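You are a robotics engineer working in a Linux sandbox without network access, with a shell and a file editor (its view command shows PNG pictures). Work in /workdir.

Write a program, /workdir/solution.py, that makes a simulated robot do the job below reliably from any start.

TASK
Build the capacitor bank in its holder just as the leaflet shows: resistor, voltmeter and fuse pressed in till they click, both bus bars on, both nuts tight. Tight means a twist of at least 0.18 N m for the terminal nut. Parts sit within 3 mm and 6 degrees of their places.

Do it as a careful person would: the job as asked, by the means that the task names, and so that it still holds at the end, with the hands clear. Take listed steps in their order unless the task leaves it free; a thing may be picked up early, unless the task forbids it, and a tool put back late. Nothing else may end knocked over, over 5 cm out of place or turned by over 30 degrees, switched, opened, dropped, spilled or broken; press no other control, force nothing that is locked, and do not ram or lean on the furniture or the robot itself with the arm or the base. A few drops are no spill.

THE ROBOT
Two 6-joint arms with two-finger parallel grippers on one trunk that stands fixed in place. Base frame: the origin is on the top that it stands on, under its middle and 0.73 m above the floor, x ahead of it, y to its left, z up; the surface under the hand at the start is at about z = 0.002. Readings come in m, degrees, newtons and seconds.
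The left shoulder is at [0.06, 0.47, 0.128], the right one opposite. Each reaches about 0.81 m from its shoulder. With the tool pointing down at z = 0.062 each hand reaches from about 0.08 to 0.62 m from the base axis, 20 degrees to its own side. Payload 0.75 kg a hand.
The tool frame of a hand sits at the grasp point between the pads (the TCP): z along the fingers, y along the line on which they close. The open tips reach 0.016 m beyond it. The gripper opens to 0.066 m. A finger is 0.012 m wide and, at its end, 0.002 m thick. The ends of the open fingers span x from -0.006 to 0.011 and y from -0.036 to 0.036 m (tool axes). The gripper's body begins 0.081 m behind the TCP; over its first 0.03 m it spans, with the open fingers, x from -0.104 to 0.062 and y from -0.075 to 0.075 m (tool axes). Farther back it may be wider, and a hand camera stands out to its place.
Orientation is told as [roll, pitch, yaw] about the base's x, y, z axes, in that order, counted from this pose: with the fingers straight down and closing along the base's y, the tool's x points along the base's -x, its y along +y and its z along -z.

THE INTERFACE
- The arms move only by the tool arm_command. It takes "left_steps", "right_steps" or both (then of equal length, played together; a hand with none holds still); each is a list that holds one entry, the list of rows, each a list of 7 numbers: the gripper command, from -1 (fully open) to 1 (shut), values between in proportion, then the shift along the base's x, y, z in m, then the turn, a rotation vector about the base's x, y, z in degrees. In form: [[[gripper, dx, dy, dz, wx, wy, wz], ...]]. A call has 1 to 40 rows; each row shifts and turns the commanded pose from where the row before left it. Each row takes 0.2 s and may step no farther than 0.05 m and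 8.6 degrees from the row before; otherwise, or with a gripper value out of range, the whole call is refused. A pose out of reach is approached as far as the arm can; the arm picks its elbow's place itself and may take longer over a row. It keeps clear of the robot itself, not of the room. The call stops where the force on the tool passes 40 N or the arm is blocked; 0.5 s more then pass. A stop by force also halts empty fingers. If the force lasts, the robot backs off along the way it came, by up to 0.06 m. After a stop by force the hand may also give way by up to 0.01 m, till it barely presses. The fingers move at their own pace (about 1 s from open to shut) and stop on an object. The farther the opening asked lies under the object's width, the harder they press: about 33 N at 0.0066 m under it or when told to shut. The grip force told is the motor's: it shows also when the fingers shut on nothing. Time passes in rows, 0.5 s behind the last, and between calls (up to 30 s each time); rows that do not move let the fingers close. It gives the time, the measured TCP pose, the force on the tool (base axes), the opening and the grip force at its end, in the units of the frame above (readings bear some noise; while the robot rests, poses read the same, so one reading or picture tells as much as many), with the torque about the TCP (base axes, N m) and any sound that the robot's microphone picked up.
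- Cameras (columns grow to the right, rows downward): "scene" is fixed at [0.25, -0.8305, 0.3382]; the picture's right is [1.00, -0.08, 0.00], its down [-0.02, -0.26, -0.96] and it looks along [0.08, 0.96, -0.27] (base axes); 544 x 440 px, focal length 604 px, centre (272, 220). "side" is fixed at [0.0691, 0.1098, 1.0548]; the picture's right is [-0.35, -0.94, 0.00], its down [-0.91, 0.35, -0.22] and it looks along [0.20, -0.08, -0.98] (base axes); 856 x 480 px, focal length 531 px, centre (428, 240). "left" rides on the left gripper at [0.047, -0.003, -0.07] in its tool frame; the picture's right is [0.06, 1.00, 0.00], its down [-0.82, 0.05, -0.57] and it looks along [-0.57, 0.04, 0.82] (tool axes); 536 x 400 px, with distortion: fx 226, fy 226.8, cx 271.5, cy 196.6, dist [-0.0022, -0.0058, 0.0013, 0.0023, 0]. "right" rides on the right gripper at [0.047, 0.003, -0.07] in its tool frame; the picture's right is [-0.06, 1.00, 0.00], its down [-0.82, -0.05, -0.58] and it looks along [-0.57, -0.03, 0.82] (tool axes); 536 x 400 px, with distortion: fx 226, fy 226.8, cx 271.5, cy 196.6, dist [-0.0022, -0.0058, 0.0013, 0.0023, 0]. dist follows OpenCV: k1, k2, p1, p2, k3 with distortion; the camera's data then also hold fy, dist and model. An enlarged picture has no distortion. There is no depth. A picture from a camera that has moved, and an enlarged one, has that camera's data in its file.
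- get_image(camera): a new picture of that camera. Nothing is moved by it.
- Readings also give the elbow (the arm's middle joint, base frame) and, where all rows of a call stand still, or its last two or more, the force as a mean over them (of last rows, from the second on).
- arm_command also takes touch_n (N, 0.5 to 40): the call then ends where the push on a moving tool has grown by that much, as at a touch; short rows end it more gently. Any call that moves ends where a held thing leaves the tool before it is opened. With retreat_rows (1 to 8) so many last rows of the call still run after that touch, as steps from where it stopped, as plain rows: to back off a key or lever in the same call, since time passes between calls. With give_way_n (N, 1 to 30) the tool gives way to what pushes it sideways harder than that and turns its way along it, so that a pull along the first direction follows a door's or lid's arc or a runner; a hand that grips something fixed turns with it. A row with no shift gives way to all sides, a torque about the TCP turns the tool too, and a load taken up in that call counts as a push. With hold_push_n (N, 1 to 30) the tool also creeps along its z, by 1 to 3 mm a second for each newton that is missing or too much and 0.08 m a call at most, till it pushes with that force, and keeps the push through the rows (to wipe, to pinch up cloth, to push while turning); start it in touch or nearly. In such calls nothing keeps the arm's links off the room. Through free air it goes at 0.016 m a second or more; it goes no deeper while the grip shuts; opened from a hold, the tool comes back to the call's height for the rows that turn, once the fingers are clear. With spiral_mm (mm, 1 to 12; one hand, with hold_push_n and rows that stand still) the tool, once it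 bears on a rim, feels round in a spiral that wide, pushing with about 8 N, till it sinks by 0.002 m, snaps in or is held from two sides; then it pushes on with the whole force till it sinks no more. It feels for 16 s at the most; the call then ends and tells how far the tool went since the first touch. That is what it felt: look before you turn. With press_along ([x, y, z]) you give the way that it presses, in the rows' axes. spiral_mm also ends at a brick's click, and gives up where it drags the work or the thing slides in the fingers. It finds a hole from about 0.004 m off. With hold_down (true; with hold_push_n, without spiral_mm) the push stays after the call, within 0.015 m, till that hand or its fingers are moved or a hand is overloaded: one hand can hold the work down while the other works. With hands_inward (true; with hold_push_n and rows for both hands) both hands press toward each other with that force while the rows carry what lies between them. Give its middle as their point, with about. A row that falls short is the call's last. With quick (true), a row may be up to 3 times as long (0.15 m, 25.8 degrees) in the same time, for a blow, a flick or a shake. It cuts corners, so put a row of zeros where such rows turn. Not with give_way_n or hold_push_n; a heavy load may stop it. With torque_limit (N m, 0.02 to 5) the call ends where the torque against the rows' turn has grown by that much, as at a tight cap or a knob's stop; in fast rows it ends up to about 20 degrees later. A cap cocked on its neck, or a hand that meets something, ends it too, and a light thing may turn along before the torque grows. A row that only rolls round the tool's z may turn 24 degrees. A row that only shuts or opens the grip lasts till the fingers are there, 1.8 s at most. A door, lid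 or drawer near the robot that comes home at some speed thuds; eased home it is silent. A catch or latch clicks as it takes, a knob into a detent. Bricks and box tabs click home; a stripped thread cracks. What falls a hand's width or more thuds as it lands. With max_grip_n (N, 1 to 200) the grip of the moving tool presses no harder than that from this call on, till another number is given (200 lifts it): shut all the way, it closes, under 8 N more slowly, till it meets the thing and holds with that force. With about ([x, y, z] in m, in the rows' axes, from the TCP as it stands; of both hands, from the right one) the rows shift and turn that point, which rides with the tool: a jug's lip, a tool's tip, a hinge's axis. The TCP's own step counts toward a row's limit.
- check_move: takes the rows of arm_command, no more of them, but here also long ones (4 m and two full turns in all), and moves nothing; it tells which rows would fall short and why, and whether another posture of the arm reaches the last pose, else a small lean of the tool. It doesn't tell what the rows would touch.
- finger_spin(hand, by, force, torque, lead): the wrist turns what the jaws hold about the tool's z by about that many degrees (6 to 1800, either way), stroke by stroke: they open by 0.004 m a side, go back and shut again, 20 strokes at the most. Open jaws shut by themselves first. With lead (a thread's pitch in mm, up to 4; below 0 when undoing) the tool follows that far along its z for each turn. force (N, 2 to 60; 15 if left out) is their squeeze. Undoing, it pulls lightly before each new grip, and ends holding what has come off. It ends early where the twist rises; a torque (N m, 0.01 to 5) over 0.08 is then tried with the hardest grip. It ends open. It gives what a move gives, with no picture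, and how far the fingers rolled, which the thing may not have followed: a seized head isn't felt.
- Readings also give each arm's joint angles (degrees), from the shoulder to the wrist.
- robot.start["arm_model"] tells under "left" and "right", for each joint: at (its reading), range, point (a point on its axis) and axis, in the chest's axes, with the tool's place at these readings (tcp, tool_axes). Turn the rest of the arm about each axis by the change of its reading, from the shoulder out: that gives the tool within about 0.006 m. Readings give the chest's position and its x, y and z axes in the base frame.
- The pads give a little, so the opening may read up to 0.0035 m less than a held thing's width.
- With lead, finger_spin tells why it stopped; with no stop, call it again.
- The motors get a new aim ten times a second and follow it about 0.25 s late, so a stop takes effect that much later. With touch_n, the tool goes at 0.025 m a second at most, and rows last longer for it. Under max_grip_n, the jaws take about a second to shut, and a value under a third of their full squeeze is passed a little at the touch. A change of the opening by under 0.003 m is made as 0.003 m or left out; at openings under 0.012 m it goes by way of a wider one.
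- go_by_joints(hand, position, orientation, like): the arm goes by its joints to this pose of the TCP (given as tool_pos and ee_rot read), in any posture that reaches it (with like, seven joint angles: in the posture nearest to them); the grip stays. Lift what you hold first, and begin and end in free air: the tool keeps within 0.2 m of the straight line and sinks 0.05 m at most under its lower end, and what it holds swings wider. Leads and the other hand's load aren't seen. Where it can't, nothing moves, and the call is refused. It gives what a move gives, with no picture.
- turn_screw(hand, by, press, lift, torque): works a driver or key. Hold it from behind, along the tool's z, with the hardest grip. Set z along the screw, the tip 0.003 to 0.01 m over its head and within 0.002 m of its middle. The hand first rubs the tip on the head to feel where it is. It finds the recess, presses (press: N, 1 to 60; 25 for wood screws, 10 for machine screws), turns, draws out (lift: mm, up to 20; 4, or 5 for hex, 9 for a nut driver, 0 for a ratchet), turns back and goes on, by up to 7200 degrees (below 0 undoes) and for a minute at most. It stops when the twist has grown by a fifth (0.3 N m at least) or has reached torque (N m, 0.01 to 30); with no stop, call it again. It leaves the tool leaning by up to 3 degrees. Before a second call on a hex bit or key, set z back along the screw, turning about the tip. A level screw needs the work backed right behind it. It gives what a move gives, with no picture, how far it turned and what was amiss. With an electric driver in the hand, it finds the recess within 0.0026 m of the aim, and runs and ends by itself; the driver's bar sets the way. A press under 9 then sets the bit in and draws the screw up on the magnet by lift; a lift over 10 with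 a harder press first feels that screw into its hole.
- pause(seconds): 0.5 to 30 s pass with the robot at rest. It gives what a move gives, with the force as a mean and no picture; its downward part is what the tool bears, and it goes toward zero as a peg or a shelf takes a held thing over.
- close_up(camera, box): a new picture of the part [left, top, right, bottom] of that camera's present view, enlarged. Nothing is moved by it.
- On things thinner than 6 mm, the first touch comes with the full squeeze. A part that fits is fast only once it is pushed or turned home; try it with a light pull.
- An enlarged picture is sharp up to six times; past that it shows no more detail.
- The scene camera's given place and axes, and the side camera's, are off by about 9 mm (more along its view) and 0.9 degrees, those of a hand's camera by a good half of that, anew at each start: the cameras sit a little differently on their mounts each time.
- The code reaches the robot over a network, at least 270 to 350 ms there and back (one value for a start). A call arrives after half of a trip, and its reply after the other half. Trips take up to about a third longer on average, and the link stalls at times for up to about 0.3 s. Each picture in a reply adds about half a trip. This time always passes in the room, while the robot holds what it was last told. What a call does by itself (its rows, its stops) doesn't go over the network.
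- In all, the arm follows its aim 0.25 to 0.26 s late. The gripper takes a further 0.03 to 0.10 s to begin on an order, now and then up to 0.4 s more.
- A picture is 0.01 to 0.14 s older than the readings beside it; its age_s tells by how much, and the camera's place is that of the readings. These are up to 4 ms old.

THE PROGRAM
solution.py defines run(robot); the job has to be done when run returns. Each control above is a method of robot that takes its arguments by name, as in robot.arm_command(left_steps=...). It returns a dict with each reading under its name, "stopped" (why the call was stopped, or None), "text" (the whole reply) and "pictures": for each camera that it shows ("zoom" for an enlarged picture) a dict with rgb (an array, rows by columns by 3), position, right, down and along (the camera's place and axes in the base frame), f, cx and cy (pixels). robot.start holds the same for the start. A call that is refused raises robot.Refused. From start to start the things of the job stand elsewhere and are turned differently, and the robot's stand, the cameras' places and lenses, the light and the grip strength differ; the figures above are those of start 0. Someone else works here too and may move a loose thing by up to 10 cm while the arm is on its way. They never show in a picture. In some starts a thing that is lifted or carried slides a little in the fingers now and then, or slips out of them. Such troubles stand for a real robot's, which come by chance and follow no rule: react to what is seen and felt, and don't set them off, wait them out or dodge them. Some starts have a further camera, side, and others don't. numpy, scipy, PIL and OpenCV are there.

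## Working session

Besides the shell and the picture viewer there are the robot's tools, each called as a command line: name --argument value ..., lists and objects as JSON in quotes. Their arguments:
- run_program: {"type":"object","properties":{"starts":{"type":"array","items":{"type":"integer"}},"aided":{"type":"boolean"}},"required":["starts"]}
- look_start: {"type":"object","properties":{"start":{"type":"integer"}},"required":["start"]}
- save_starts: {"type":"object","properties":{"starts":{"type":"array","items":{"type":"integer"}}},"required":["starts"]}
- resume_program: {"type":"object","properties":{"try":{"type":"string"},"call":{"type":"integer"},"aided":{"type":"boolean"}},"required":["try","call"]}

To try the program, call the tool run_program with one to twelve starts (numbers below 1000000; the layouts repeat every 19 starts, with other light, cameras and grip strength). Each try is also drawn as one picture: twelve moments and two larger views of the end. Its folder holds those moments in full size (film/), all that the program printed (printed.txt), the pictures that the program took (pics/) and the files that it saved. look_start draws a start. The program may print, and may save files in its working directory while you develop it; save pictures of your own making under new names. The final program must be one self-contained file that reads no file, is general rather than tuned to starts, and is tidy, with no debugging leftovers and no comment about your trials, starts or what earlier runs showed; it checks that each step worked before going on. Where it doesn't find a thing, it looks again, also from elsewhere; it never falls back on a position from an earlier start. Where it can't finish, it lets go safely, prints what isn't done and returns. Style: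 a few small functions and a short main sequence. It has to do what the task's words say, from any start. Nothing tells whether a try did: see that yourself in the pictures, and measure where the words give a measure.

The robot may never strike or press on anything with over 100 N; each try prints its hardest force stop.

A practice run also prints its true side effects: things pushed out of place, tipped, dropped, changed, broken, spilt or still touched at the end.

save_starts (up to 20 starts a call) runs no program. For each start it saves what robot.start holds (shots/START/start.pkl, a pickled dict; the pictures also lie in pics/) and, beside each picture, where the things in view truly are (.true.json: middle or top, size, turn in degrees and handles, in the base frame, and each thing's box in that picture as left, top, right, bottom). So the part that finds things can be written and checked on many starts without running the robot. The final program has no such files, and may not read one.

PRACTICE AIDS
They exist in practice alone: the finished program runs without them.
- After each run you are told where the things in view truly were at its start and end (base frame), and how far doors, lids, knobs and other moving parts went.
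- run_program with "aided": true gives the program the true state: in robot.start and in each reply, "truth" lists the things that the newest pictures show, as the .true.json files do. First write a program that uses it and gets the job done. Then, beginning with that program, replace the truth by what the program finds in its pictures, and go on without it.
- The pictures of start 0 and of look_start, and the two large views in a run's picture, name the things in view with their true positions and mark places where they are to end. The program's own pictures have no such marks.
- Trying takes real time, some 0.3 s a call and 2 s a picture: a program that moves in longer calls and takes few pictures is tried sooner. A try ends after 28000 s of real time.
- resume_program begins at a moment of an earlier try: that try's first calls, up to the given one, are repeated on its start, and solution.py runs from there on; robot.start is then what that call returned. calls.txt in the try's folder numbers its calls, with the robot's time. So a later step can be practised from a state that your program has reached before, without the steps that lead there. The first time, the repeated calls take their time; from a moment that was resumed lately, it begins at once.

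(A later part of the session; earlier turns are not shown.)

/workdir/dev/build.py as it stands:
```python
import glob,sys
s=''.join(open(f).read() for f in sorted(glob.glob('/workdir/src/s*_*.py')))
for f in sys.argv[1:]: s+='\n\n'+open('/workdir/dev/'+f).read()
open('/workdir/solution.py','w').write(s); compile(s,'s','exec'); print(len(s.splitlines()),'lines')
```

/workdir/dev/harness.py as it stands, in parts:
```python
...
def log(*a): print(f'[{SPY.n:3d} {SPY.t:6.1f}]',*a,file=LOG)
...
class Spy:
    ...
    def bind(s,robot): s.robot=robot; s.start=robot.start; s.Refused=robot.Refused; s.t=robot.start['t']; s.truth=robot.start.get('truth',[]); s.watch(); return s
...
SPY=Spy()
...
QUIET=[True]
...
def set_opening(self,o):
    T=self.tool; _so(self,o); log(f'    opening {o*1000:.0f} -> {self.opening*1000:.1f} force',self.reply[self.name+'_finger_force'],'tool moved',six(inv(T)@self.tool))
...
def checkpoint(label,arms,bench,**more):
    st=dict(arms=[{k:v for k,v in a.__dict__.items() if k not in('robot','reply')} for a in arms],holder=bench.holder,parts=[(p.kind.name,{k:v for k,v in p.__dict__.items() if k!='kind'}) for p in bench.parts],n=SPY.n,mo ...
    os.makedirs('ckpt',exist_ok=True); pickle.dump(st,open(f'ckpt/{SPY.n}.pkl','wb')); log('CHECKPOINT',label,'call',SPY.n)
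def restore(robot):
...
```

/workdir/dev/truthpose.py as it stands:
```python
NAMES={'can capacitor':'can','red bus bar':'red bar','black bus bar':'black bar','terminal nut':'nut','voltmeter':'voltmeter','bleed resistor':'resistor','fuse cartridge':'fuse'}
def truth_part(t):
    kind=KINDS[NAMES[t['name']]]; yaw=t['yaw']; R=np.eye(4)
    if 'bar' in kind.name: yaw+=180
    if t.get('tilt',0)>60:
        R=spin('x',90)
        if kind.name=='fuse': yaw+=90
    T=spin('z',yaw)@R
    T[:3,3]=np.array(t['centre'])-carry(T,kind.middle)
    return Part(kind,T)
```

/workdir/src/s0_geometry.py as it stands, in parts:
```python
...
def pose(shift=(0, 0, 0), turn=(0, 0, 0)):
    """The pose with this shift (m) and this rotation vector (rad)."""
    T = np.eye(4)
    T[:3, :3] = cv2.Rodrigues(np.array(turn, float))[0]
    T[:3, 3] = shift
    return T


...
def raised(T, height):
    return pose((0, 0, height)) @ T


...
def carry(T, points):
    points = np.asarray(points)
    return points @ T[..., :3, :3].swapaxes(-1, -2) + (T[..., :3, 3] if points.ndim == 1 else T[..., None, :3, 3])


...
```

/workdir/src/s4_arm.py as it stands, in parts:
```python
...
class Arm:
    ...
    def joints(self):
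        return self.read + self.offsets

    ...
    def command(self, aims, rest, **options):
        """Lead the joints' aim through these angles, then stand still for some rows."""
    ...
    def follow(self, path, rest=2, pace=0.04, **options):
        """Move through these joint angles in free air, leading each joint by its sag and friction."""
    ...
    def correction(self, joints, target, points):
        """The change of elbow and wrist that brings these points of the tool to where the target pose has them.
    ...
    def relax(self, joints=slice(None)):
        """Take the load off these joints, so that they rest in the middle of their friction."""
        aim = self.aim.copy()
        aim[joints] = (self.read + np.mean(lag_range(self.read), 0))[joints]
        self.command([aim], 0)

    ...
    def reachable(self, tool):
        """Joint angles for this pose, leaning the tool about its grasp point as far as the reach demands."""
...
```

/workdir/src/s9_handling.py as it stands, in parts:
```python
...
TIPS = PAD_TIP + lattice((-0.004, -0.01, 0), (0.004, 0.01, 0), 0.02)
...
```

run_program --starts '[0,13]' --aided true

```text
start 0: the program ran to its end; ended at 478 s after 79 calls; force stops 0; side effects: none; picture: runs/021_start0/film.png
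truly, at the start (base frame, m): can capacitor middle [0.422, 0.191, 0.037], turned -121.0 degrees; can capacitor middle [0.342, 0.359, 0.037], turned 107.0 degrees; can capacitor middle [0.256, 0.254, 0.037], turned 20.0 degrees; can capacitor middle [0.335, 0.184, 0.037], turned -83.0 degrees; red bus bar middle [0.227, -0.156, 0.016], turned -87.0 degrees; black bus bar middle [0.168, 0.006, 0.014], turned -82.0 degrees; terminal nut middle [0.452, -0.238, 0.011], turned 72.0 degrees; terminal nut middle [0.31, -0.291, 0.011], turned 160.0 degrees; voltmeter middle [0.475, -0.177, 0.014], turned 139.0 degrees; bleed resistor middle [0.477, -0.033, 0.01], turned 145.0 degrees; fuse cartridge middle [0.453, -0.293, 0.011], turned -143.0 degrees; leaflet middle [0.624, -0.011, 0.133], turned -88.0 degrees; brass spacer middle [0.265, -0.42, 0.015], turned -90.0 degrees; thrust collar middle [0.335, -0.42, 0.007], turned -90.0 degrees; thumb nut middle [0.405, -0.42, 0.011], turned -90.0 degrees; green stator coil middle [0.265, -0.485, 0.013], turned 110.0 degrees
truly, at the end (base frame, m): can capacitor middle [0.422, 0.191, 0.037], turned -121.0 degrees; can capacitor middle [0.342, 0.359, 0.037], turned 107.0 degrees; can capacitor middle [0.256, 0.254, 0.037], turned 20.0 degrees; can capacitor middle [0.335, 0.184, 0.037], turned -83.0 degrees; red bus bar middle [0.227, -0.156, 0.016], turned -87.0 degrees; black bus bar middle [0.168, 0.006, 0.014], turned -82.0 degrees; terminal nut middle [0.382, -0.175, 0.088], turned 144.0 degrees; terminal nut middle [0.31, -0.291, 0.011], turned 160.0 degrees; voltmeter middle [0.475, -0.177, 0.014], turned 139.0 degrees; bleed resistor middle [0.477, -0.033, 0.01], turned 145.0 degrees; fuse cartridge middle [0.453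, -0.293, 0.011], turned -143.0 degrees; clamp nut middle [0.306, 0.58, 0.074], turned -90.0 degrees; clamp bridge middle [0.26, 0.58, 0.072], turned -90.0 degrees; clamp nut middle [0.214, 0.58, 0.074], turned -90.0 degrees; thrust collar middle [0.335, -0.42, 0.007], turned -90.0 degrees; leaflet middle [0.624, -0.011, 0.133], turned -88.0 degrees

start 13: the program ran to its end; ended at 190 s after 76 calls; force stops 0; side effects: none; picture: runs/021_start13/film.png
truly, at the start (base frame, m): can capacitor middle [0.329, 0.283, 0.037], turned 116.0 degrees; can capacitor middle [0.288, 0.357, 0.037], turned -16.0 degrees; can capacitor middle [0.413, 0.35, 0.037], turned 173.0 degrees; can capacitor middle [0.416, 0.274, 0.037], turned 92.0 degrees; red bus bar middle [0.257, -0.067, 0.016], turned -83.0 degrees; black bus bar middle [0.165, 0.226, 0.014], turned 98.0 degrees; terminal nut middle [0.142, 0.061, 0.009], turned -85.0 degrees; terminal nut middle [0.459, -0.197, 0.011], turned -97.0 degrees; voltmeter middle [0.098, -0.133, 0.012], turned -80.0 degrees; bleed resistor middle [0.196, 0.021, 0.009], turned 75.0 degrees; fuse cartridge middle [0.485, -0.09, 0.011], turned 141.0 degrees; leaflet middle [0.624, 0.038, 0.133], turned -91.0 degrees; thrust collar middle [0.335, -0.32, 0.007], turned -90.0 degrees; thumb nut middle [0.405, -0.32, 0.011], turned -90.0 degrees; brass spacer middle [0.265, -0.32, 0.015], turned -90.0 degrees; green stator coil middle [0.335, -0.385, 0.013], turned -40.0 degrees
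truly, at the end (base frame, m): can capacitor middle [0.329, 0.283, 0.037], turned 116.0 degrees; can capacitor middle [0.288, 0.357, 0.037], turned -16.0 degrees; can capacitor middle [0.413, 0.35, 0.037], turned 173.0 degrees; can capacitor middle [0.416, 0.274, 0.037], turned 92.0 degrees; red bus bar middle [0.257, -0.067, 0.016], turned -83.0 degrees; black bus bar middle [0.165, 0.226, 0.014], turned 98.0 degrees; terminal nut middle [0.142, 0.061, 0.009], turned -85.0 degrees; terminal nut middle [0.382, -0.075, 0.09], turned -62.0 degrees; voltmeter middle [0.098, -0.133, 0.012], turned -80.0 degrees; bleed resistor middle [0.196, 0.021, 0.009], turned 75.0 degrees; fuse cartridge middle [0.485, -0.09, 0.011], turned 141.0 degrees; leaflet middle [0.624, 0.038, 0.133], turned -91.0 degrees; thumb nut middle [0.405, -0.32, 0.011], turned -90.0 degrees; thrust collar middle [0.335, -0.32, 0.007], turned -90.0 degrees; brass spacer middle [0.265, -0.32, 0.015], turned -90.0 degrees; yellow stator coil middle [0.405, -0.385, 0.013], turned 60.0 degrees
```

```bash
cd /workdir; for s in 0 13; do cut -c1-330 runs/021_start$s/log.txt; echo; done
```

```text
[ 42  100.3] MOVE nut cost 0.2 right lean 0>0 width 28 from [ 452. -238.   11.] to [ 380.4 -179.6   76.3] place 1
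[ 44  104.9]   fit look_at nut share 0.81 moved [-6.3  1.3  0.1  0.3 -0.1  0.4] at [ 448.8 -243.6    2.1]
[ 46  107.2]   fit look_at nut share 0.91 moved [-0.1  0.1  0.7  0.2 -1.2  0.1] at [ 448.7 -243.7    2.8]
[ 49  112.5]     trim miss [1.1 0.2 2.9] max 1.1 rot [-0.3  0.8 -0.2] z 10.9 lag [1.8 2.1 8.2] F [-0.9 -0.9  3.5] short 2.4
[ 50  113.8]     trim miss [-0.1  0.4 -1.4] max 0.5 rot [-0.   0.5  0.1] z 6.6 lag [ 2.1  1.7 10.1] F [2.  1.3 1.7] short -1.8
[ 51  115.4]     opening 0 -> 25.8 force 32.7 tool moved [0.1 0.2 0.1 0.  0.1 0. ]
[ 52  117.3]       TRUTH terminal nut [ 449. -239.   29.] 72.0 1
[ 53  117.3]   fit in_hand nut share 0.91 moved [ 0.1  0.1 -0.1 -0.6 -0.5  0.5] at [ 446.2 -245.3   21. ]
[ 55  121.4]   fit in_hand nut share 0.90 moved [ 0.1  0.2 -0.2  0.3  0.2  0.2] at [ 382.2 -175.8  104.2]
[ 57  124.8]   fit in_hand nut share 0.86 moved [-0.1  0.  -0.2  0.1  1.   0.4] at [ 381.2 -180.1  106.4]
[ 60  128.2]   fit in_hand nut share 0.85 moved [-0.1 -0.  -1.9  0.2  0.9  0.2] at [ 377.8 -181.2  102.2]
[ 61  128.2]   fit line_up holder share 0.86 moved [-0.1 -0.1 -0.2  0.1  0.1 -0. ] at [372.3 -44.3   9.8]
[ 61  128.2] held [ 0.2  0.1  0.9  0.4 -1.4 -1.2]
[ 62  131.1]     trim miss [1.8 1.3 3.6] max 2.2 rot [-1.4  0.8  0. ] z 101.3 lag [1.4 1.3 7.5] F [2.3 2.1 4.2] short 3.0
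[ 63  132.4]     trim miss [1.1 0.4 0.1] max 1.2 rot [-1.4  0.9 -0.1] z 97.4 lag [0.6 1.1 7.9] F [2.6 2.1 3.5] short -0.5
[ 64  133.8]     trim miss [ 0.3 -0.1 -0.1] max 0.4 rot [-1.4  0.8 -0.1] z 93.3 lag [0.5 1.3 8.6] F [2.8 2.6 3.3] short -0.7
[ 65  135.4]     trim miss [-0.5  0.2 -0. ] max 0.6 rot [-1.1  0.8 -0.1] z 89.3 lag [1.1 1.1 9.2] F [2.6 2.8 2.9] short -0.6
[ 66  136.9]     trim miss [-0.2 -0.1  2. ] max 0.2 rot [-1.1  0.8  0. ] z 88.1 lag [1.2 1.3 7.6] F [1.8 2.4 2.9] short 1.6
[ 67  138.2]     trim miss [-0.   0.1  0.8] max 0.1 rot [-0.9  0.6 -0. ] z 87.0 lag [1.2 1.2 7.1] F [0.8 1.8 2.5] short 0.5
[ 68  139.5]     trim miss [ 0.   0.2 -0.3] max 0.2 rot [-0.6  0.5 -0. ] z 83.7 lag [1.2 1.  7.9] F [2.5 1.5 2.7] short -0.7
[ 69  140.8]     trim miss [-0.  -0.1  1.2] max 0.2 rot [-0.7  0.4  0.3] z 82.0 lag [1.3 1.2 7.1] F [ 4.1  3.9 10.4] short 0.8
[ 70  142.2]     trim miss [ 0.  -0.2  3. ] max 0.2 rot [-0.6  0.2  0.2] z 82.0 lag [1.3 1.4 4.6] F [ 2.   2.3 11.4] short 2.5
[ 71  143.6]     trim miss [ 0.1 -0.   2.9] max 0.2 rot [-0.3  0.   0.1] z 81.9 lag [1.1 1.4 2.2] F [-0.8 -1.  14.4] short 2.4
[ 72  144.7] CHECKPOINT nut on call 72
[ 73  228.0]    * finger_spin None fingers rolled: 360.0 / strokes: 6
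[ 73  228.0] spin [ 2.4  0.3 -1.3] [41.3 17.8 91.2  1.7 70.6 34.6] 0.0655 [0.18, -0.1, -0.02] [-2.6, -1.9, 0.9] [([0.382, -0.175, 0.09], 76.0, 0), ([0.31, -0.291, 0.011], 160.0, 0)]
[ 74  287.6]    * finger_spin None fingers rolled: 360.0 / strokes: 5
[ 74  287.6] spin [1.2 1.4 0.5] [ 41.7  18.1  90.4   1.2  71.7 153.8] 0.066 [-0.14, 0.19, -0.02] [-6.0, -6.2, -0.5] [([0.382, -0.175, 0.089], 80.0, 0), ([0.31, -0.291, 0.011], 160.0, 0)]
[ 75  364.0]    * finger_spin None fingers rolled: 198.0 / strokes: 4
[ 75  364.0] spin [ 3.1  2.1 -7.3] [ 41.2  18.9  90.9   2.   70.5 177.7] 0.066 [0.08, 0.02, 0.02] [-1.3, 0.2, 1.7] [([0.382, -0.175, 0.089], -115.0, 0), ([0.31, -0.291, 0.011], 160.0, 0)]
[ 76  428.1]    * finger_spin None fingers rolled: 35.0 / strokes: 2
[ 76  428.1] spin [  1.5   3.4 -20.7] [ 41.4  20.   91.8   2.2  68.8 130.9] 0.0656 [-0.1, 0.01, 0.01] [-4.6, -4.9, 0.5] [([0.382, -0.175, 0.088], -149.0, 0), ([0.31, -0.291, 0.011], 160.0, 0)]
[ 77  474.0]    * finger_spin the arm has no room for the strokes fingers rolled: 63.0 / strokes: 4 / stopped: the arm has no room for the strokes
[ 77  474.0] spin [ -0.4  -0.1 -27. ] [ 41.8  20.3  92.6   0.8  68.6 165.5] 0.0198 [-0.15, -0.18, 0.06] [1.5, 0.8, 1.8] [([0.382, -0.175, 0.088], 144.0, 0), ([0.31, -0.291, 0.011], 160.0, 0)]
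[ 77  474.0] CHECKPOINT spun call 77
[ 78  475.6]     opening 38 -> 37.8 force 0.1 tool moved [ 1.8 -0.2  0.7  0.   0.6  0.7]

[ 42  100.1] MOVE nut cost 0.2 right lean 0>0 width 28 from [ 459. -197.   11.] to [376.1 -73.5  76.3] place 1
[ 43  106.4]       TRUTH yellow stator coil [ 405. -385.   13.] 60.0 0
[ 44  106.4]   fit look_at nut share 0.80 moved [-0.2 -7.3 -0.  -0.4  0.3 -0.3] at [ 451.8 -195.9    2. ]
[ 46  108.6]   fit look_at nut share 0.86 moved [-0.8  0.6  1.4 -0.6  0.4 -0.3] at [ 452.5 -195.2    3.3]
[ 49  113.5]     trim miss [-0.3  1.1  1.9] max 1.2 rot [-0.1  0.3  0.2] z 10.6 lag [ 4.4  1.6 11.6] F [3.2 2.4 1.5] short 1.3
[ 50  114.7]     trim miss [1.  1.2 1.4] max 1.6 rot [-0.1 -0.1  0.2] z 10.1 lag [ 3.4  0.6 10.4] F [3.2 2.4 2.7] short 1.1
[ 51  116.0]     trim miss [-0.3  0.3 -0.7] max 0.4 rot [-0.1  0.   0.2] z 8.0 lag [ 3.9  0.5 11.3] F [4.5 2.8 1.7] short -0.9
[ 52  117.6]     opening 0 -> 26.1 force 33.5 tool moved [ 0.4  0.6  1.3 -0.1  0.2  0.4]
[ 53  119.4]       TRUTH terminal nut [ 456. -199.   29.] -98.0 1
[ 54  119.4]   fit in_hand nut share 0.97 moved [ 0.2 -0.7 -1.5 -0.3  0.3  0.1] at [ 449.3 -197.4   20.2]
[ 56  124.6]   fit in_hand nut share 0.90 moved [-0.  -0.1 -0.2 -0.1 -0.1 -0.2] at [375.3 -72.3 107.2]
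[ 58  127.9]   fit in_hand nut share 0.71 moved [ 0.1  0.2 -0.1  0.7 -0.9 -0.1] at [377.3 -73.5 102.9]
[ 61  131.4]   fit in_hand nut share 0.73 moved [ 0.  -0.  -0.1  0.1 -0.2  0.1] at [376.8 -72.1 103.6]
[ 62  131.4]   fit line_up holder share 0.87 moved [-0.1 -0.8 -0.1 -0.   0.1 -0. ] at [363.9  61.5   9.9]
[ 62  131.4] held [ 0.3  0.4 -0.1 -0.2  0.7 -0.1]
[ 63  133.9]     trim miss [1.3 1.1 1.1] max 1.7 rot [-0.8  0.6 -0. ] z 100.4 lag [ 0.8  1.1 13. ] F [4.  5.  2.6] short 0.5
[ 64  135.1]     trim miss [ 0.2 -0.1 -1.2] max 0.2 rot [-1.   0.8 -0. ] z 95.1 lag [ 0.9  1.4 14.7] F [3.9 5.3 2.3] short -1.8
[ 65  136.6]     trim miss [0.5 0.  2. ] max 0.5 rot [-0.9  0.8 -0. ] z 93.2 lag [ 0.6  1.5 13.3] F [4.3 5.3 2.5] short 1.4
[ 66  137.9]     trim miss [0.5 0.3 2.1] max 0.6 rot [-0.8  0.7 -0. ] z 91.3 lag [ 0.2  1.2 11.8] F [2.2 3.1 3.4] short 1.5
[ 67  139.1]     trim miss [ 0.3 -0.1  0.7] max 0.3 rot [-0.8  0.7 -0. ] z 88.0 lag [ 0.   1.4 11.7] F [1.8 2.8 3.1] short 0.1
[ 68  140.3]     trim miss [0.2 0.2 0.3] max 0.3 rot [-0.7  0.7 -0. ] z 86.5 lag [-0.1  1.2 11.6] F [2.3 3.2 3.3] short 0.1
[ 69  141.6]     trim miss [-0.2 -0.2  0. ] max 0.3 rot [-0.8  0.7  0.1] z 83.5 lag [ 0.2  1.5 12. ] F [3.2 4.  2.4] short -0.4
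[ 70  142.8]     trim miss [ 0.  -0.3  1.4] max 0.3 rot [-0.8  0.6  0.1] z 81.9 lag [ 0.2  1.9 11.1] F [2.9 2.6 5.3] short 1.0
[ 71  144.0]     trim miss [ 0.1 -0.2  2.9] max 0.3 rot [-0.6  0.5 -0.1] z 81.9 lag [0.2 2.1 8.7] F [ 5.1  5.2 12. ] short 2.4
[ 72  145.3]     trim miss [ 0.1 -0.2  3. ] max 0.3 rot [-0.6  0.5 -0.1] z 81.9 lag [0.2 2.4 6.1] F [ 0.6  1.5 13.4] short 2.6
[ 73  146.3] CHECKPOINT nut on call 73
[ 74  186.8]    * finger_spin the arm has no room for the strokes fingers rolled: 276.0 / strokes: 6 / stopped: the arm has no room for the strokes
[ 74  186.8] spin [0.4 1.7 5.8] [ 51.6  32.3  66.5  -0.1  81.2 149.8] 0.0264 [0.0, 0.05, 0.07] [0.5, 0.7, -0.2] [([0.142, 0.061, 0.009], -85.0, 0), ([0.382, -0.075, 0.09], -62.0, 0)]
[ 74  186.8] CHECKPOINT spun call 74
[ 75  188.2]     opening 38 -> 37.1 force 0.0 tool moved [-0.2 -0.2  0.  -0.  -0.   0.2]
```

```bash
cd /workdir; cat > dev/t_n2.py <<'EOF'
def roll(arm, angle, sink=0, pace=8, **options):
    step = arm.correction(arm.joints, raised(arm.tool, -sink), TIPS)
    step[5] = angle - arm.joints[5]
    arm.command(np.linspace(arm.aim, arm.aim + step, int(abs(step[5]) / pace) + 2)[1:], 1, **options)
def run(robot):
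    robot=SPY.bind(robot); arms,bench,more=restore(robot)
    QUIET[0]=False; arm=[a for a in arms if a.name==more['arm']][0]; held,goal=more['held'],more['goal']
    def say(w):
        r=arm.reply
        log(w,(carry(arm.tool,held[:3,3]*(0,0,1))-goal[:3,3])*1000,'j6 %.1f lag %.1f'%(arm.joints[5],arm.aim[5]-arm.read[5]),arm.opening,'M',r[arm.name+'_moment'],np.array(r[arm.name+'_contact_force']),[(t['centre'],t['yaw'],t['tilt']) for t in SPY.truth if t['name']=='terminal nut' and t['centre'][2]>.05])
    say('start')
    for k in range(12):
        roll(arm,155,.001,8,torque_limit=.12); say('stroke')
        if arm.reply['stopped']: break
        T=arm.tool
        arm.set_opening(.038)
        roll(arm,-155,0,8); say('back')
        arm.set_opening(0)
    checkpoint('seated',arms,bench,**more)
    for k in range(14):
        roll(arm,min(arm.joints[5]+1.5,170),0,1); say('creep')
        if abs(arm.reply[arm.name+'_moment'][2])>.45: break
    arm.relax(); say('relaxed')
    arm.set_opening(.038); say('open')
    arm.follow([arm.reachable(arm.tool @ pose((0, 0, -0.045)))], pace=0.012)
EOF
python3 dev/build.py truthpose.py harness.py t_n2.py; echo /workdir/runs/021_start0/ckpt/72.pkl > dev/resume.txt
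```

```text
1357 lines
```

resume_program --try "021_start0" --call 72 --aided true

```text
start 0: the program ran to its end; ended at 348 s after 46 calls; force stops 0; side effects: none; picture: runs/022_start0/film.png
truly, at the start (base frame, m): can capacitor middle [0.422, 0.191, 0.037], turned -121.0 degrees; can capacitor middle [0.342, 0.359, 0.037], turned 107.0 degrees; can capacitor middle [0.256, 0.254, 0.037], turned 20.0 degrees; can capacitor middle [0.335, 0.184, 0.037], turned -83.0 degrees; red bus bar middle [0.227, -0.156, 0.016], turned -87.0 degrees; black bus bar middle [0.168, 0.006, 0.014], turned -82.0 degrees; terminal nut middle [0.452, -0.238, 0.011], turned 72.0 degrees; terminal nut middle [0.31, -0.291, 0.011], turned 160.0 degrees; voltmeter middle [0.475, -0.177, 0.014], turned 139.0 degrees; bleed resistor middle [0.477, -0.033, 0.01], turned 145.0 degrees; fuse cartridge middle [0.453, -0.293, 0.011], turned -143.0 degrees; leaflet middle [0.624, -0.011, 0.133], turned -88.0 degrees; brass spacer middle [0.265, -0.42, 0.015], turned -90.0 degrees; thrust collar middle [0.335, -0.42, 0.007], turned -90.0 degrees; thumb nut middle [0.405, -0.42, 0.011], turned -90.0 degrees; green stator coil middle [0.265, -0.485, 0.013], turned 110.0 degrees
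truly, at the end (base frame, m): can capacitor middle [0.422, 0.191, 0.037], turned -121.0 degrees; can capacitor middle [0.342, 0.359, 0.037], turned 107.0 degrees; can capacitor middle [0.256, 0.254, 0.037], turned 20.0 degrees; can capacitor middle [0.335, 0.184, 0.037], turned -83.0 degrees; red bus bar middle [0.227, -0.156, 0.016], turned -87.0 degrees; black bus bar middle [0.168, 0.006, 0.014], turned -82.0 degrees; terminal nut middle [0.382, -0.175, 0.085], turned 78.0 degrees; terminal nut middle [0.31, -0.291, 0.011], turned 160.0 degrees; voltmeter middle [0.475, -0.177, 0.014], turned 139.0 degrees; bleed resistor middle [0.477, -0.033, 0.01], turned 145.0 degrees; fuse cartridge middle [0.453, -0.293, 0.011], turned -143.0 degrees; clamp nut middle [0.306, 0.58, 0.074], turned -90.0 degrees; clamp bridge middle [0.26, 0.58, 0.072], turned -90.0 degrees; clamp nut middle [0.214, 0.58, 0.074], turned -90.0 degrees; thrust collar middle [0.335, -0.42, 0.007], turned -90.0 degrees; burnt coil middle [0.26, 0.58, 0.035], turned -90.0 degrees
```

```bash
cd /workdir; cut -c1-250 runs/022*/log.txt
```

```text
[ 72  144.7] start [-0.1  0.2  6.3] j6 -46.6 lag -0.0 0.0259 M [0.13, -0.23, 0.0] [-4.1 -2.6  0.9] [([0.382, -0.175, 0.091], 73.0, 0)]
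[ 73  154.7] stroke [-0.   0.1  5.3] j6 154.5 lag 0.5 0.0259 M [-0.24, 0.09, 0.04] [1.8 1.6 4.6] [([0.382, -0.175, 0.091], -128.0, 0)]
[ 74  156.2]     opening 38 -> 37.9 force 0.0 tool moved [ 0.4  0.2  0.  -0.1  0.1  0.3]
[ 75  165.1] back [ 1.1 -1.2  3.6] j6 -154.3 lag -0.6 0.0379 M [0.09, -0.17, -0.01] [-0.5 -0.7 -1.2] [([0.382, -0.175, 0.091], -128.0, 0)]
[ 76  166.5]     opening 0 -> 26.2 force 33.2 tool moved [-0.2 -1.3  0.   0.1  0.1 -0.1]
[ 77  178.6] stroke [0.3 0.1 2.8] j6 154.0 lag 0.4 0.0262 M [-0.14, 0.15, -0.04] [ 3.6  2.4 -0.3] [([0.382, -0.175, 0.09], -75.0, 0)]
[ 78  180.1]     opening 38 -> 38.2 force 0.0 tool moved [-0.   0.   0.  -0.  -0.   0.2]
[ 79  189.0] back [ 2.1 -0.4  4.9] j6 -154.2 lag -0.6 0.0382 M [0.11, -0.03, -0.01] [2.  1.1 0.4] [([0.382, -0.175, 0.09], -75.0, 0)]
[ 80  190.6]     opening 0 -> 26.2 force 33.0 tool moved [-0.8 -1.1  0.1 -0.2  0.1 -0.4]
[ 81  202.7] stroke [0.6 1.  4.1] j6 154.5 lag -0.1 0.0262 M [-0.1, -0.07, 0.06] [ 1.7  1.6 -0.1] [([0.382, -0.175, 0.089], -24.0, 0)]
[ 82  204.1]     opening 38 -> 38.2 force 0.0 tool moved [ 0.  -0.2 -0.   0.2  0.1  0.1]
[ 83  213.1] back [ 2.6 -0.8  3.9] j6 -154.2 lag -0.9 0.0382 M [-0.21, 0.09, -0.02] [7.  5.9 2.3] [([0.382, -0.175, 0.089], -24.0, 0)]
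[ 84  214.5]     opening 0 -> 26.2 force 33.4 tool moved [-0.6 -1.4  0.1  0.2 -0.  -0.4]
[ 85  227.8] stroke [0.5 1.3 3. ] j6 154.2 lag 0.3 0.0262 M [-0.18, 0.08, 0.01] [3.7 4.6 0. ] [([0.382, -0.175, 0.088], 29.0, 0)]
[ 86  229.3]     opening 38 -> 38.2 force 0.1 tool moved [-0.2  0.2  0.7 -0.  -0.   0.2]
[ 87  238.2] back [ 2.4 -0.5  4.9] j6 -153.8 lag -1.0 0.0382 M [0.11, -0.2, -0.02] [-0.1 -0.1 -1.1] [([0.382, -0.175, 0.088], 29.0, 0)]
[ 88  239.7]     opening 0 -> 26.0 force 33.7 tool moved [-0.5 -1.   0.1  0.2 -0.1 -0.4]
[ 89  254.2] stroke [0.7 1.3 4.2] j6 154.7 lag -0.2 0.026 M [-0.07, -0.04, 0.04] [-0.4 -0.9 -0.5] [([0.382, -0.175, 0.087], 79.0, 0)]
[ 90  255.7]     opening 38 -> 38.0 force 0.1 tool moved [ 0.1 -0.3 -0.   0.2  0.1  0.2]
[ 91  264.6] back [ 1.8 -0.4  4.8] j6 -154.4 lag -0.9 0.038 M [0.11, -0.23, 0.02] [-0.5 -0.3 -1.2] [([0.382, -0.175, 0.087], 79.0, 0)]
[ 92  266.1]     opening 0 -> 26.3 force 33.0 tool moved [-0.2 -1.   0.  -0.1  0.1 -0.4]
[ 93  279.3] stroke [0.6 1.  4. ] j6 154.3 lag -0.0 0.0262 M [-0.13, 0.21, 0.02] [2.8 3.3 4.5] [([0.382, -0.175, 0.086], 133.0, 0)]
[ 94  281.0]     opening 38 -> 38.2 force 0.0 tool moved [ 0.5  0.2  0.  -0.   0.2  0.2]
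[ 95  289.9] back [ 1.5 -0.5  4.5] j6 -154.3 lag -0.8 0.0382 M [-0.14, 0.18, -0.03] [1.9 1.9 1.5] [([0.382, -0.175, 0.086], 133.0, 0)]
[ 96  291.4]     opening 0 -> 26.3 force 32.8 tool moved [ 0.2 -0.9  0.   0.1  0.2 -0.2]
[ 97  305.1] stroke [0.8 1.7 3.5] j6 154.2 lag 0.1 0.0262 M [-0.15, 0.05, 0.05] [5.1 4.1 0.3] [([0.382, -0.175, 0.085], -178.0, 0)]
[ 98  306.7]     opening 38 -> 38.2 force 0.2 tool moved [-0.3  0.4 -0.   0.2  0.1  0.3]
[ 99  315.7] back [ 2.3 -0.4  5.4] j6 -154.5 lag -0.5 0.0382 M [0.1, 0.01, -0.03] [1.2 1.  0.1] [([0.382, -0.175, 0.085], -178.0, 0)]
[100  317.6]     opening 0 -> 25.9 force 33.1 tool moved [-0.5 -1.   0.1  0.3 -0.1 -0.5]
[101  321.6]    * arm_command stopped in row 13 (right hand): the torque grew by the amount asked; the commanded pose is now the measured one stopped in row 13 (right hand): the torque grew by the amount asked; the commanded pose is now the measured 
[101  321.6] stroke [ 0.3 -1.3  5.2] j6 -60.8 lag 0.0 0.0258 M [-0.15, 0.34, -0.15] [3.  2.8 2.3] [([0.382, -0.175, 0.085], 88.0, 0)]
[101  321.6] CHECKPOINT seated call 101
[102  323.2] creep [ 0.3 -1.3  5.2] j6 -60.9 lag 1.6 0.0258 M [-0.16, 0.25, 0.01] [2.4 2.7 1.5] [([0.382, -0.175, 0.085], 88.0, 0)]
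[103  324.7] creep [ 0.3 -1.3  5.2] j6 -60.5 lag 2.7 0.0258 M [-0.17, 0.48, 0.17] [3.8 2.4 3.6] [([0.382, -0.175, 0.085], 88.0, 0)]
[104  326.2] creep [ 0.3 -1.3  5.2] j6 -59.5 lag 3.2 0.0258 M [-0.08, -0.01, 0.24] [1.7 1.3 0.5] [([0.382, -0.175, 0.085], 87.0, 0)]
[105  327.7] creep [ 0.2 -1.2  5.2] j6 -58.1 lag 3.3 0.0258 M [0.04, -0.21, 0.25] [-1.7 -2.2  0.6] [([0.382, -0.175, 0.085], 86.0, 0)]
[106  329.2] creep [ 0.2 -1.2  5.2] j6 -56.5 lag 3.2 0.0258 M [0.08, -0.12, 0.25] [-0.9 -1.7  0.2] [([0.382, -0.175, 0.085], 84.0, 0)]
[107  330.7] creep [ 0.1 -1.1  5.2] j6 -55.0 lag 3.2 0.0258 M [0.11, -0.13, 0.27] [-2.3 -1.7 -2.2] [([0.382, -0.175, 0.085], 83.0, 0)]
[108  332.1] creep [ 0.1 -1.3  5.2] j6 -53.6 lag 3.3 0.0258 M [0.09, -0.16, 0.23] [-1.8 -1.8 -2.2] [([0.382, -0.175, 0.085], 83.0, 0)]
[109  333.6] creep [ 0.  -1.1  5.2] j6 -51.9 lag 3.1 0.026 M [0.08, -0.13, 0.24] [-1.2 -2.7  0.1] [([0.382, -0.175, 0.085], 83.0, 0)]
[110  335.2] creep [ 0.1 -0.9  5.2] j6 -50.2 lag 2.9 0.026 M [0.01, 0.11, 0.26] [-0.5 -0.2 -0.1] [([0.382, -0.175, 0.085], 83.0, 0)]
[111  336.7] creep [-0.  -0.9  5.2] j6 -49.0 lag 3.2 0.026 M [0.05, -0.12, 0.28] [-1.3 -0.9 -0.6] [([0.382, -0.175, 0.085], 82.0, 0)]
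[112  338.2] creep [-0.  -0.9  5.2] j6 -47.5 lag 3.2 0.026 M [0.09, -0.12, 0.29] [-0.2 -1.  -0.6] [([0.382, -0.175, 0.085], 81.0, 0)]
[113  339.7] creep [-0.  -0.9  5.2] j6 -46.3 lag 3.5 0.026 M [0.15, -0.17, 0.3] [-2.4 -2.1  0.2] [([0.382, -0.175, 0.085], 80.0, 0)]
[114  341.2] creep [-0.  -0.9  5.2] j6 -44.7 lag 3.4 0.026 M [0.16, -0.24, 0.3] [-4.9 -4.6 -0.4] [([0.382, -0.175, 0.085], 79.0, 0)]
[115  342.7] creep [-0.1 -0.9  5.2] j6 -43.3 lag 3.5 0.026 M [0.03, -0.14, 0.3] [-0.3 -0.7  0.6] [([0.382, -0.175, 0.085], 78.0, 0)]
[116  343.8] relaxed [-0.  -1.   5.2] j6 -43.3 lag 0.0 0.026 M [-0.23, 0.1, -0.2] [2.7 2.6 2.9] [([0.382, -0.175, 0.085], 78.0, 0)]
[117  345.4]     opening 38 -> 38.0 force 0.0 tool moved [-0.1 -0.3  0.   0.  -0.2 -1.4]
[117  345.4] open [ 0.3 -0.8  5.2] j6 -44.8 lag 1.5 0.038 M [-0.13, 0.16, -0.01] [2.2 2.  0.6] [([0.382, -0.175, 0.085], 78.0, 0)]
```

```bash
cd /workdir; tail -3 runs/022_start0/calls.txt; python3 - <<'EOF'
s=open('/workdir/dev/t_n2.py').read()
i=s.index("    for k in range(12):")
s=s[:i]+'''    for k in range(26):
        roll(arm,min(arm.joints[5]+4+k//6,170),0,1.5); say('creep')
    arm.relax(); say('relaxed')
    arm.set_opening(.038); say('open')
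    for a,p in ((-155,23),(155,23),(-155,16)):
        try: roll(arm,a,0,p); say('fast')
        except Exception as e: log(repr(e))
    arm.follow([arm.reachable(arm.tool @ pose((0, 0, -0.045)))], pace=0.012)
'''
s=s.replace("    step[5] = angle","    step *= sink>0\n    step[5] = angle")
open('/workdir/dev/t_n3.py','w').write(s)
EOF
python3 dev/build.py truthpose.py harness.py t_n3.py; echo /workdir/runs/022_start0/ckpt/101.pkl > dev/resume.txt
```

```text
116 343.8 s arm_command
117 345.4 s arm_command
118 347.5 s arm_command
1352 lines
```

resume_program --try "022_start0" --call 101 --aided true

```text
start 0: the program ran to its end; ended at 396 s after 32 calls; force stops 0; side effects: none; picture: runs/023_start0/film.png
truly, at the start (base frame, m): can capacitor middle [0.422, 0.191, 0.037], turned -121.0 degrees; can capacitor middle [0.342, 0.359, 0.037], turned 107.0 degrees; can capacitor middle [0.256, 0.254, 0.037], turned 20.0 degrees; can capacitor middle [0.335, 0.184, 0.037], turned -83.0 degrees; red bus bar middle [0.227, -0.156, 0.016], turned -87.0 degrees; black bus bar middle [0.168, 0.006, 0.014], turned -82.0 degrees; terminal nut middle [0.452, -0.238, 0.011], turned 72.0 degrees; terminal nut middle [0.31, -0.291, 0.011], turned 160.0 degrees; voltmeter middle [0.475, -0.177, 0.014], turned 139.0 degrees; bleed resistor middle [0.477, -0.033, 0.01], turned 145.0 degrees; fuse cartridge middle [0.453, -0.293, 0.011], turned -143.0 degrees; leaflet middle [0.624, -0.011, 0.133], turned -88.0 degrees; brass spacer middle [0.265, -0.42, 0.015], turned -90.0 degrees; thrust collar middle [0.335, -0.42, 0.007], turned -90.0 degrees; thumb nut middle [0.405, -0.42, 0.011], turned -90.0 degrees; green stator coil middle [0.265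, -0.485, 0.013], turned 110.0 degrees
truly, at the end (base frame, m): can capacitor middle [0.422, 0.191, 0.037], turned -121.0 degrees; can capacitor middle [0.342, 0.359, 0.037], turned 107.0 degrees; can capacitor middle [0.256, 0.254, 0.037], turned 20.0 degrees; can capacitor middle [0.335, 0.184, 0.037], turned -83.0 degrees; red bus bar middle [0.227, -0.156, 0.016], turned -87.0 degrees; black bus bar middle [0.168, 0.006, 0.014], turned -82.0 degrees; terminal nut middle [0.382, -0.175, 0.085], turned 156.0 degrees; terminal nut middle [0.31, -0.291, 0.011], turned 160.0 degrees; voltmeter middle [0.475, -0.177, 0.014], turned 139.0 degrees; bleed resistor middle [0.477, -0.033, 0.01], turned 145.0 degrees; fuse cartridge middle [0.453, -0.293, 0.011], turned -143.0 degrees; clamp nut middle [0.306, 0.58, 0.074], turned -90.0 degrees; thumb nut middle [0.405, -0.42, 0.011], turned -90.0 degrees; clamp bridge middle [0.26, 0.58, 0.072], turned -90.0 degrees; thrust collar middle [0.335, -0.42, 0.007], turned -90.0 degrees; clamp nut middle [0.214, 0.58, 0.074], turned -90.0 degrees
```

```bash
cd /workdir; cut -c1-250 runs/023*/log.txt
```

```text
[101  321.6] start [ 0.3 -1.3  5.2] j6 -60.8 lag 0.0 0.0258 M [-0.18, 0.33, -0.2] [2.  3.1 3.4] [([0.382, -0.175, 0.085], 88.0, 0)]
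[102  323.4] creep [ 0.2 -1.2  5.3] j6 -59.8 lag 2.9 0.0258 M [0.08, -0.19, 0.19] [-1.2 -1.3  0. ] [([0.382, -0.175, 0.085], 87.0, 0)]
[103  325.1] creep [ 0.2 -1.2  5.2] j6 -56.1 lag 3.3 0.0258 M [-0.25, 0.24, 0.22] [4.9 4.2 3.5] [([0.382, -0.175, 0.085], 84.0, 0)]
[104  326.8] creep [ 0.  -1.1  5.2] j6 -52.0 lag 3.2 0.026 M [-0.15, 0.17, 0.24] [2.6 2.2 1.9] [([0.382, -0.175, 0.085], 82.0, 0)]
[105  328.6] creep [ 0.  -0.9  5.2] j6 -48.2 lag 3.4 0.026 M [0.07, -0.05, 0.28] [-0.7 -2.2  0.7] [([0.382, -0.175, 0.085], 81.0, 0)]
[106  330.3] creep [-0.1 -0.9  5.2] j6 -44.4 lag 3.6 0.026 M [0.13, -0.21, 0.26] [-1.7 -1.9 -0.7] [([0.382, -0.175, 0.085], 79.0, 0)]
[107  332.0] creep [-0.2 -0.9  5.2] j6 -40.3 lag 3.5 0.026 M [0.02, -0.12, 0.26] [ 1.5  1.4 -0.1] [([0.382, -0.175, 0.085], 75.0, 0)]
[108  334.0] creep [-0.3 -1.7  5.4] j6 -35.5 lag 3.7 0.0262 M [0.17, -0.25, 0.33] [-5.2 -7.3 -0.3] [([0.382, -0.175, 0.085], 74.0, 0)]
[109  335.8] creep [-1.1 -2.9  5.3] j6 -30.1 lag 3.3 0.0258 M [0.09, -0.06, 0.25] [-0.9 -2.2  2.9] [([0.382, -0.175, 0.085], 74.0, 0)]
[110  337.8] creep [-1.5 -3.8  5.1] j6 -25.7 lag 3.9 0.0258 M [0.0, 0.02, 0.33] [-1.3 -2.2  2.3] [([0.382, -0.175, 0.085], 74.0, 0)]
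[111  339.7] creep [-2.5 -4.4  4.8] j6 -20.3 lag 3.5 0.0254 M [-0.3, 0.22, 0.29] [ 0.  -0.9  6.5] [([0.382, -0.175, 0.085], 74.0, 0)]
[112  341.6] creep [-3.3 -5.1  4.9] j6 -15.7 lag 3.9 0.025 M [-0.25, 0.4, 0.38] [ 1.7 -0.1  7.6] [([0.382, -0.175, 0.085], 74.0, 0)]
[113  343.5] creep [-4.5 -5.8  4.9] j6 -9.8 lag 3.0 0.0241 M [-0.13, 0.14, 0.23] [-4.8 -5.7  9.3] [([0.382, -0.175, 0.085], 74.0, 0)]
[114  345.7] creep [-6.2 -6.3  4.8] j6 -3.4 lag 2.6 0.023 M [-0.14, 0.08, 0.1] [-11.6 -10.3   6.5] [([0.382, -0.175, 0.085], 74.0, 0)]
[115  347.8] creep [-7.5 -6.6  4.6] j6 1.9 lag 3.3 0.022 M [-0.24, 0.38, 0.29] [-9.6 -9.  11.1] [([0.382, -0.175, 0.085], 74.0, 0)]
[116  350.0] creep [-9.8 -6.4  4.8] j6 9.1 lag 2.1 0.0199 M [-0.24, 0.42, 0.05] [-11.3 -10.2  12.5] [([0.382, -0.175, 0.085], 74.0, 0)]
[117  352.1] creep [-11.5  -5.9   4.7] j6 15.5 lag 1.7 0.0179 M [-0.12, 0.09, -0.06] [-18.1 -14.    8.4] [([0.382, -0.175, 0.085], 74.0, 0)]
[118  354.2] creep [-11.9  -5.8   4.7] j6 18.2 lag 5.0 0.0176 M [-0.09, 0.46, 0.61] [-14.4 -14.2   9.7] [([0.382, -0.175, 0.085], 74.0, 0)]
[119  356.3] creep [-14.3  -4.1   4.8] j6 27.3 lag 1.9 0.0128 M [-0.28, 0.39, 0.06] [-15.2 -10.3  10.7] [([0.382, -0.175, 0.085], 74.0, 0)]
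[120  358.4] creep [-16.   -2.1   4.9] j6 35.1 lag 1.0 0.0094 M [-0.46, 0.31, -0.07] [-17.4 -12.8  10.9] [([0.382, -0.175, 0.085], 74.0, 0)]
[121  360.6]    * arm_command stopped in row 5 (right hand): the held thing left the tool; the commanded pose is now the measured one stopped in row 5 (right hand): the held thing left the tool; the commanded pose is now the measured one
[121  360.6] creep [-18.1  -1.7   5.2] j6 41.4 lag 0.0 0.0 M [-0.05, -0.04, 0.02] [-1.8 -0.5 -0.2] [([0.382, -0.175, 0.085], 74.0, 0)]
[122  362.7] creep [-18.4  -1.4   5.1] j6 48.2 lag 0.2 0.0 M [-0.16, 0.24, -0.05] [2.7 3.3 3.2] [([0.382, -0.175, 0.085], 74.0, 0)]
[123  364.8] creep [-18.2  -0.9   5.5] j6 54.7 lag 0.7 0.0 M [-0.16, 0.0, 0.07] [1.5 2.2 0.8] [([0.382, -0.175, 0.085], 74.0, 0)]
[124  366.8] creep [-18.4  -1.2   5.5] j6 62.2 lag 0.2 0.0 M [-0.13, 0.23, -0.01] [2.7 2.7 2. ] [([0.382, -0.175, 0.085], 74.0, 0)]
[125  368.9] creep [-18.5  -1.1   5.6] j6 69.2 lag 0.2 0.0 M [0.14, -0.2, 0.02] [-6.9 -5.7 -1.4] [([0.382, -0.175, 0.085], 74.0, 0)]
[126  371.2] creep [-18.6  -1.    5.7] j6 76.9 lag 0.5 0.0 M [-0.01, -0.12, 0.0] [-1.7 -1.7 -0.1] [([0.382, -0.175, 0.085], 74.0, 0)]
[127  373.5] creep [-18.7  -0.5   5.5] j6 85.3 lag 0.1 0.0 M [0.04, 0.05, -0.02] [2.7 4.2 0.6] [([0.382, -0.175, 0.085], 74.0, 0)]
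[128  374.8] relaxed [-19.   -0.5   5.3] j6 85.0 lag 0.2 0.0 M [-0.06, -0.03, 0.03] [ 1.   0.9 -0.3] [([0.382, -0.175, 0.085], 74.0, 0)]
[129  380.9]     opening 38 -> 32.8 force 0.1 tool moved [  0.2 -15.8  -1.    3.2   0.2   0.7]
[129  380.9] open [-30.8 -12.9   6.6] j6 85.6 lag -0.3 0.0328 M [-0.3, 0.24, -0.08] [-19.5 -18.8  15.1] [([0.382, -0.175, 0.085], 74.0, 0)]
[130  384.3] fast [ 12.7 -31.8   7.6] j6 -154.0 lag -1.4 0.0364 M [-0.03, -0.32, -0.27] [  7.3 -11.7  -2.8] [([0.382, -0.175, 0.085], 92.0, 0)]
[131  388.2] fast [-31.9  16.4   8. ] j6 152.4 lag 1.3 0.0371 M [0.26, -0.05, 0.06] [-5.8  4.5  1.8] [([0.382, -0.175, 0.085], 153.0, 0)]
[132  393.3] fast [ 15.4 -29.    8.3] j6 -152.3 lag -1.4 0.0362 M [0.3, -0.19, -0.28] [17.9 -3.7  4.2] [([0.382, -0.175, 0.085], 158.0, 0)]
```

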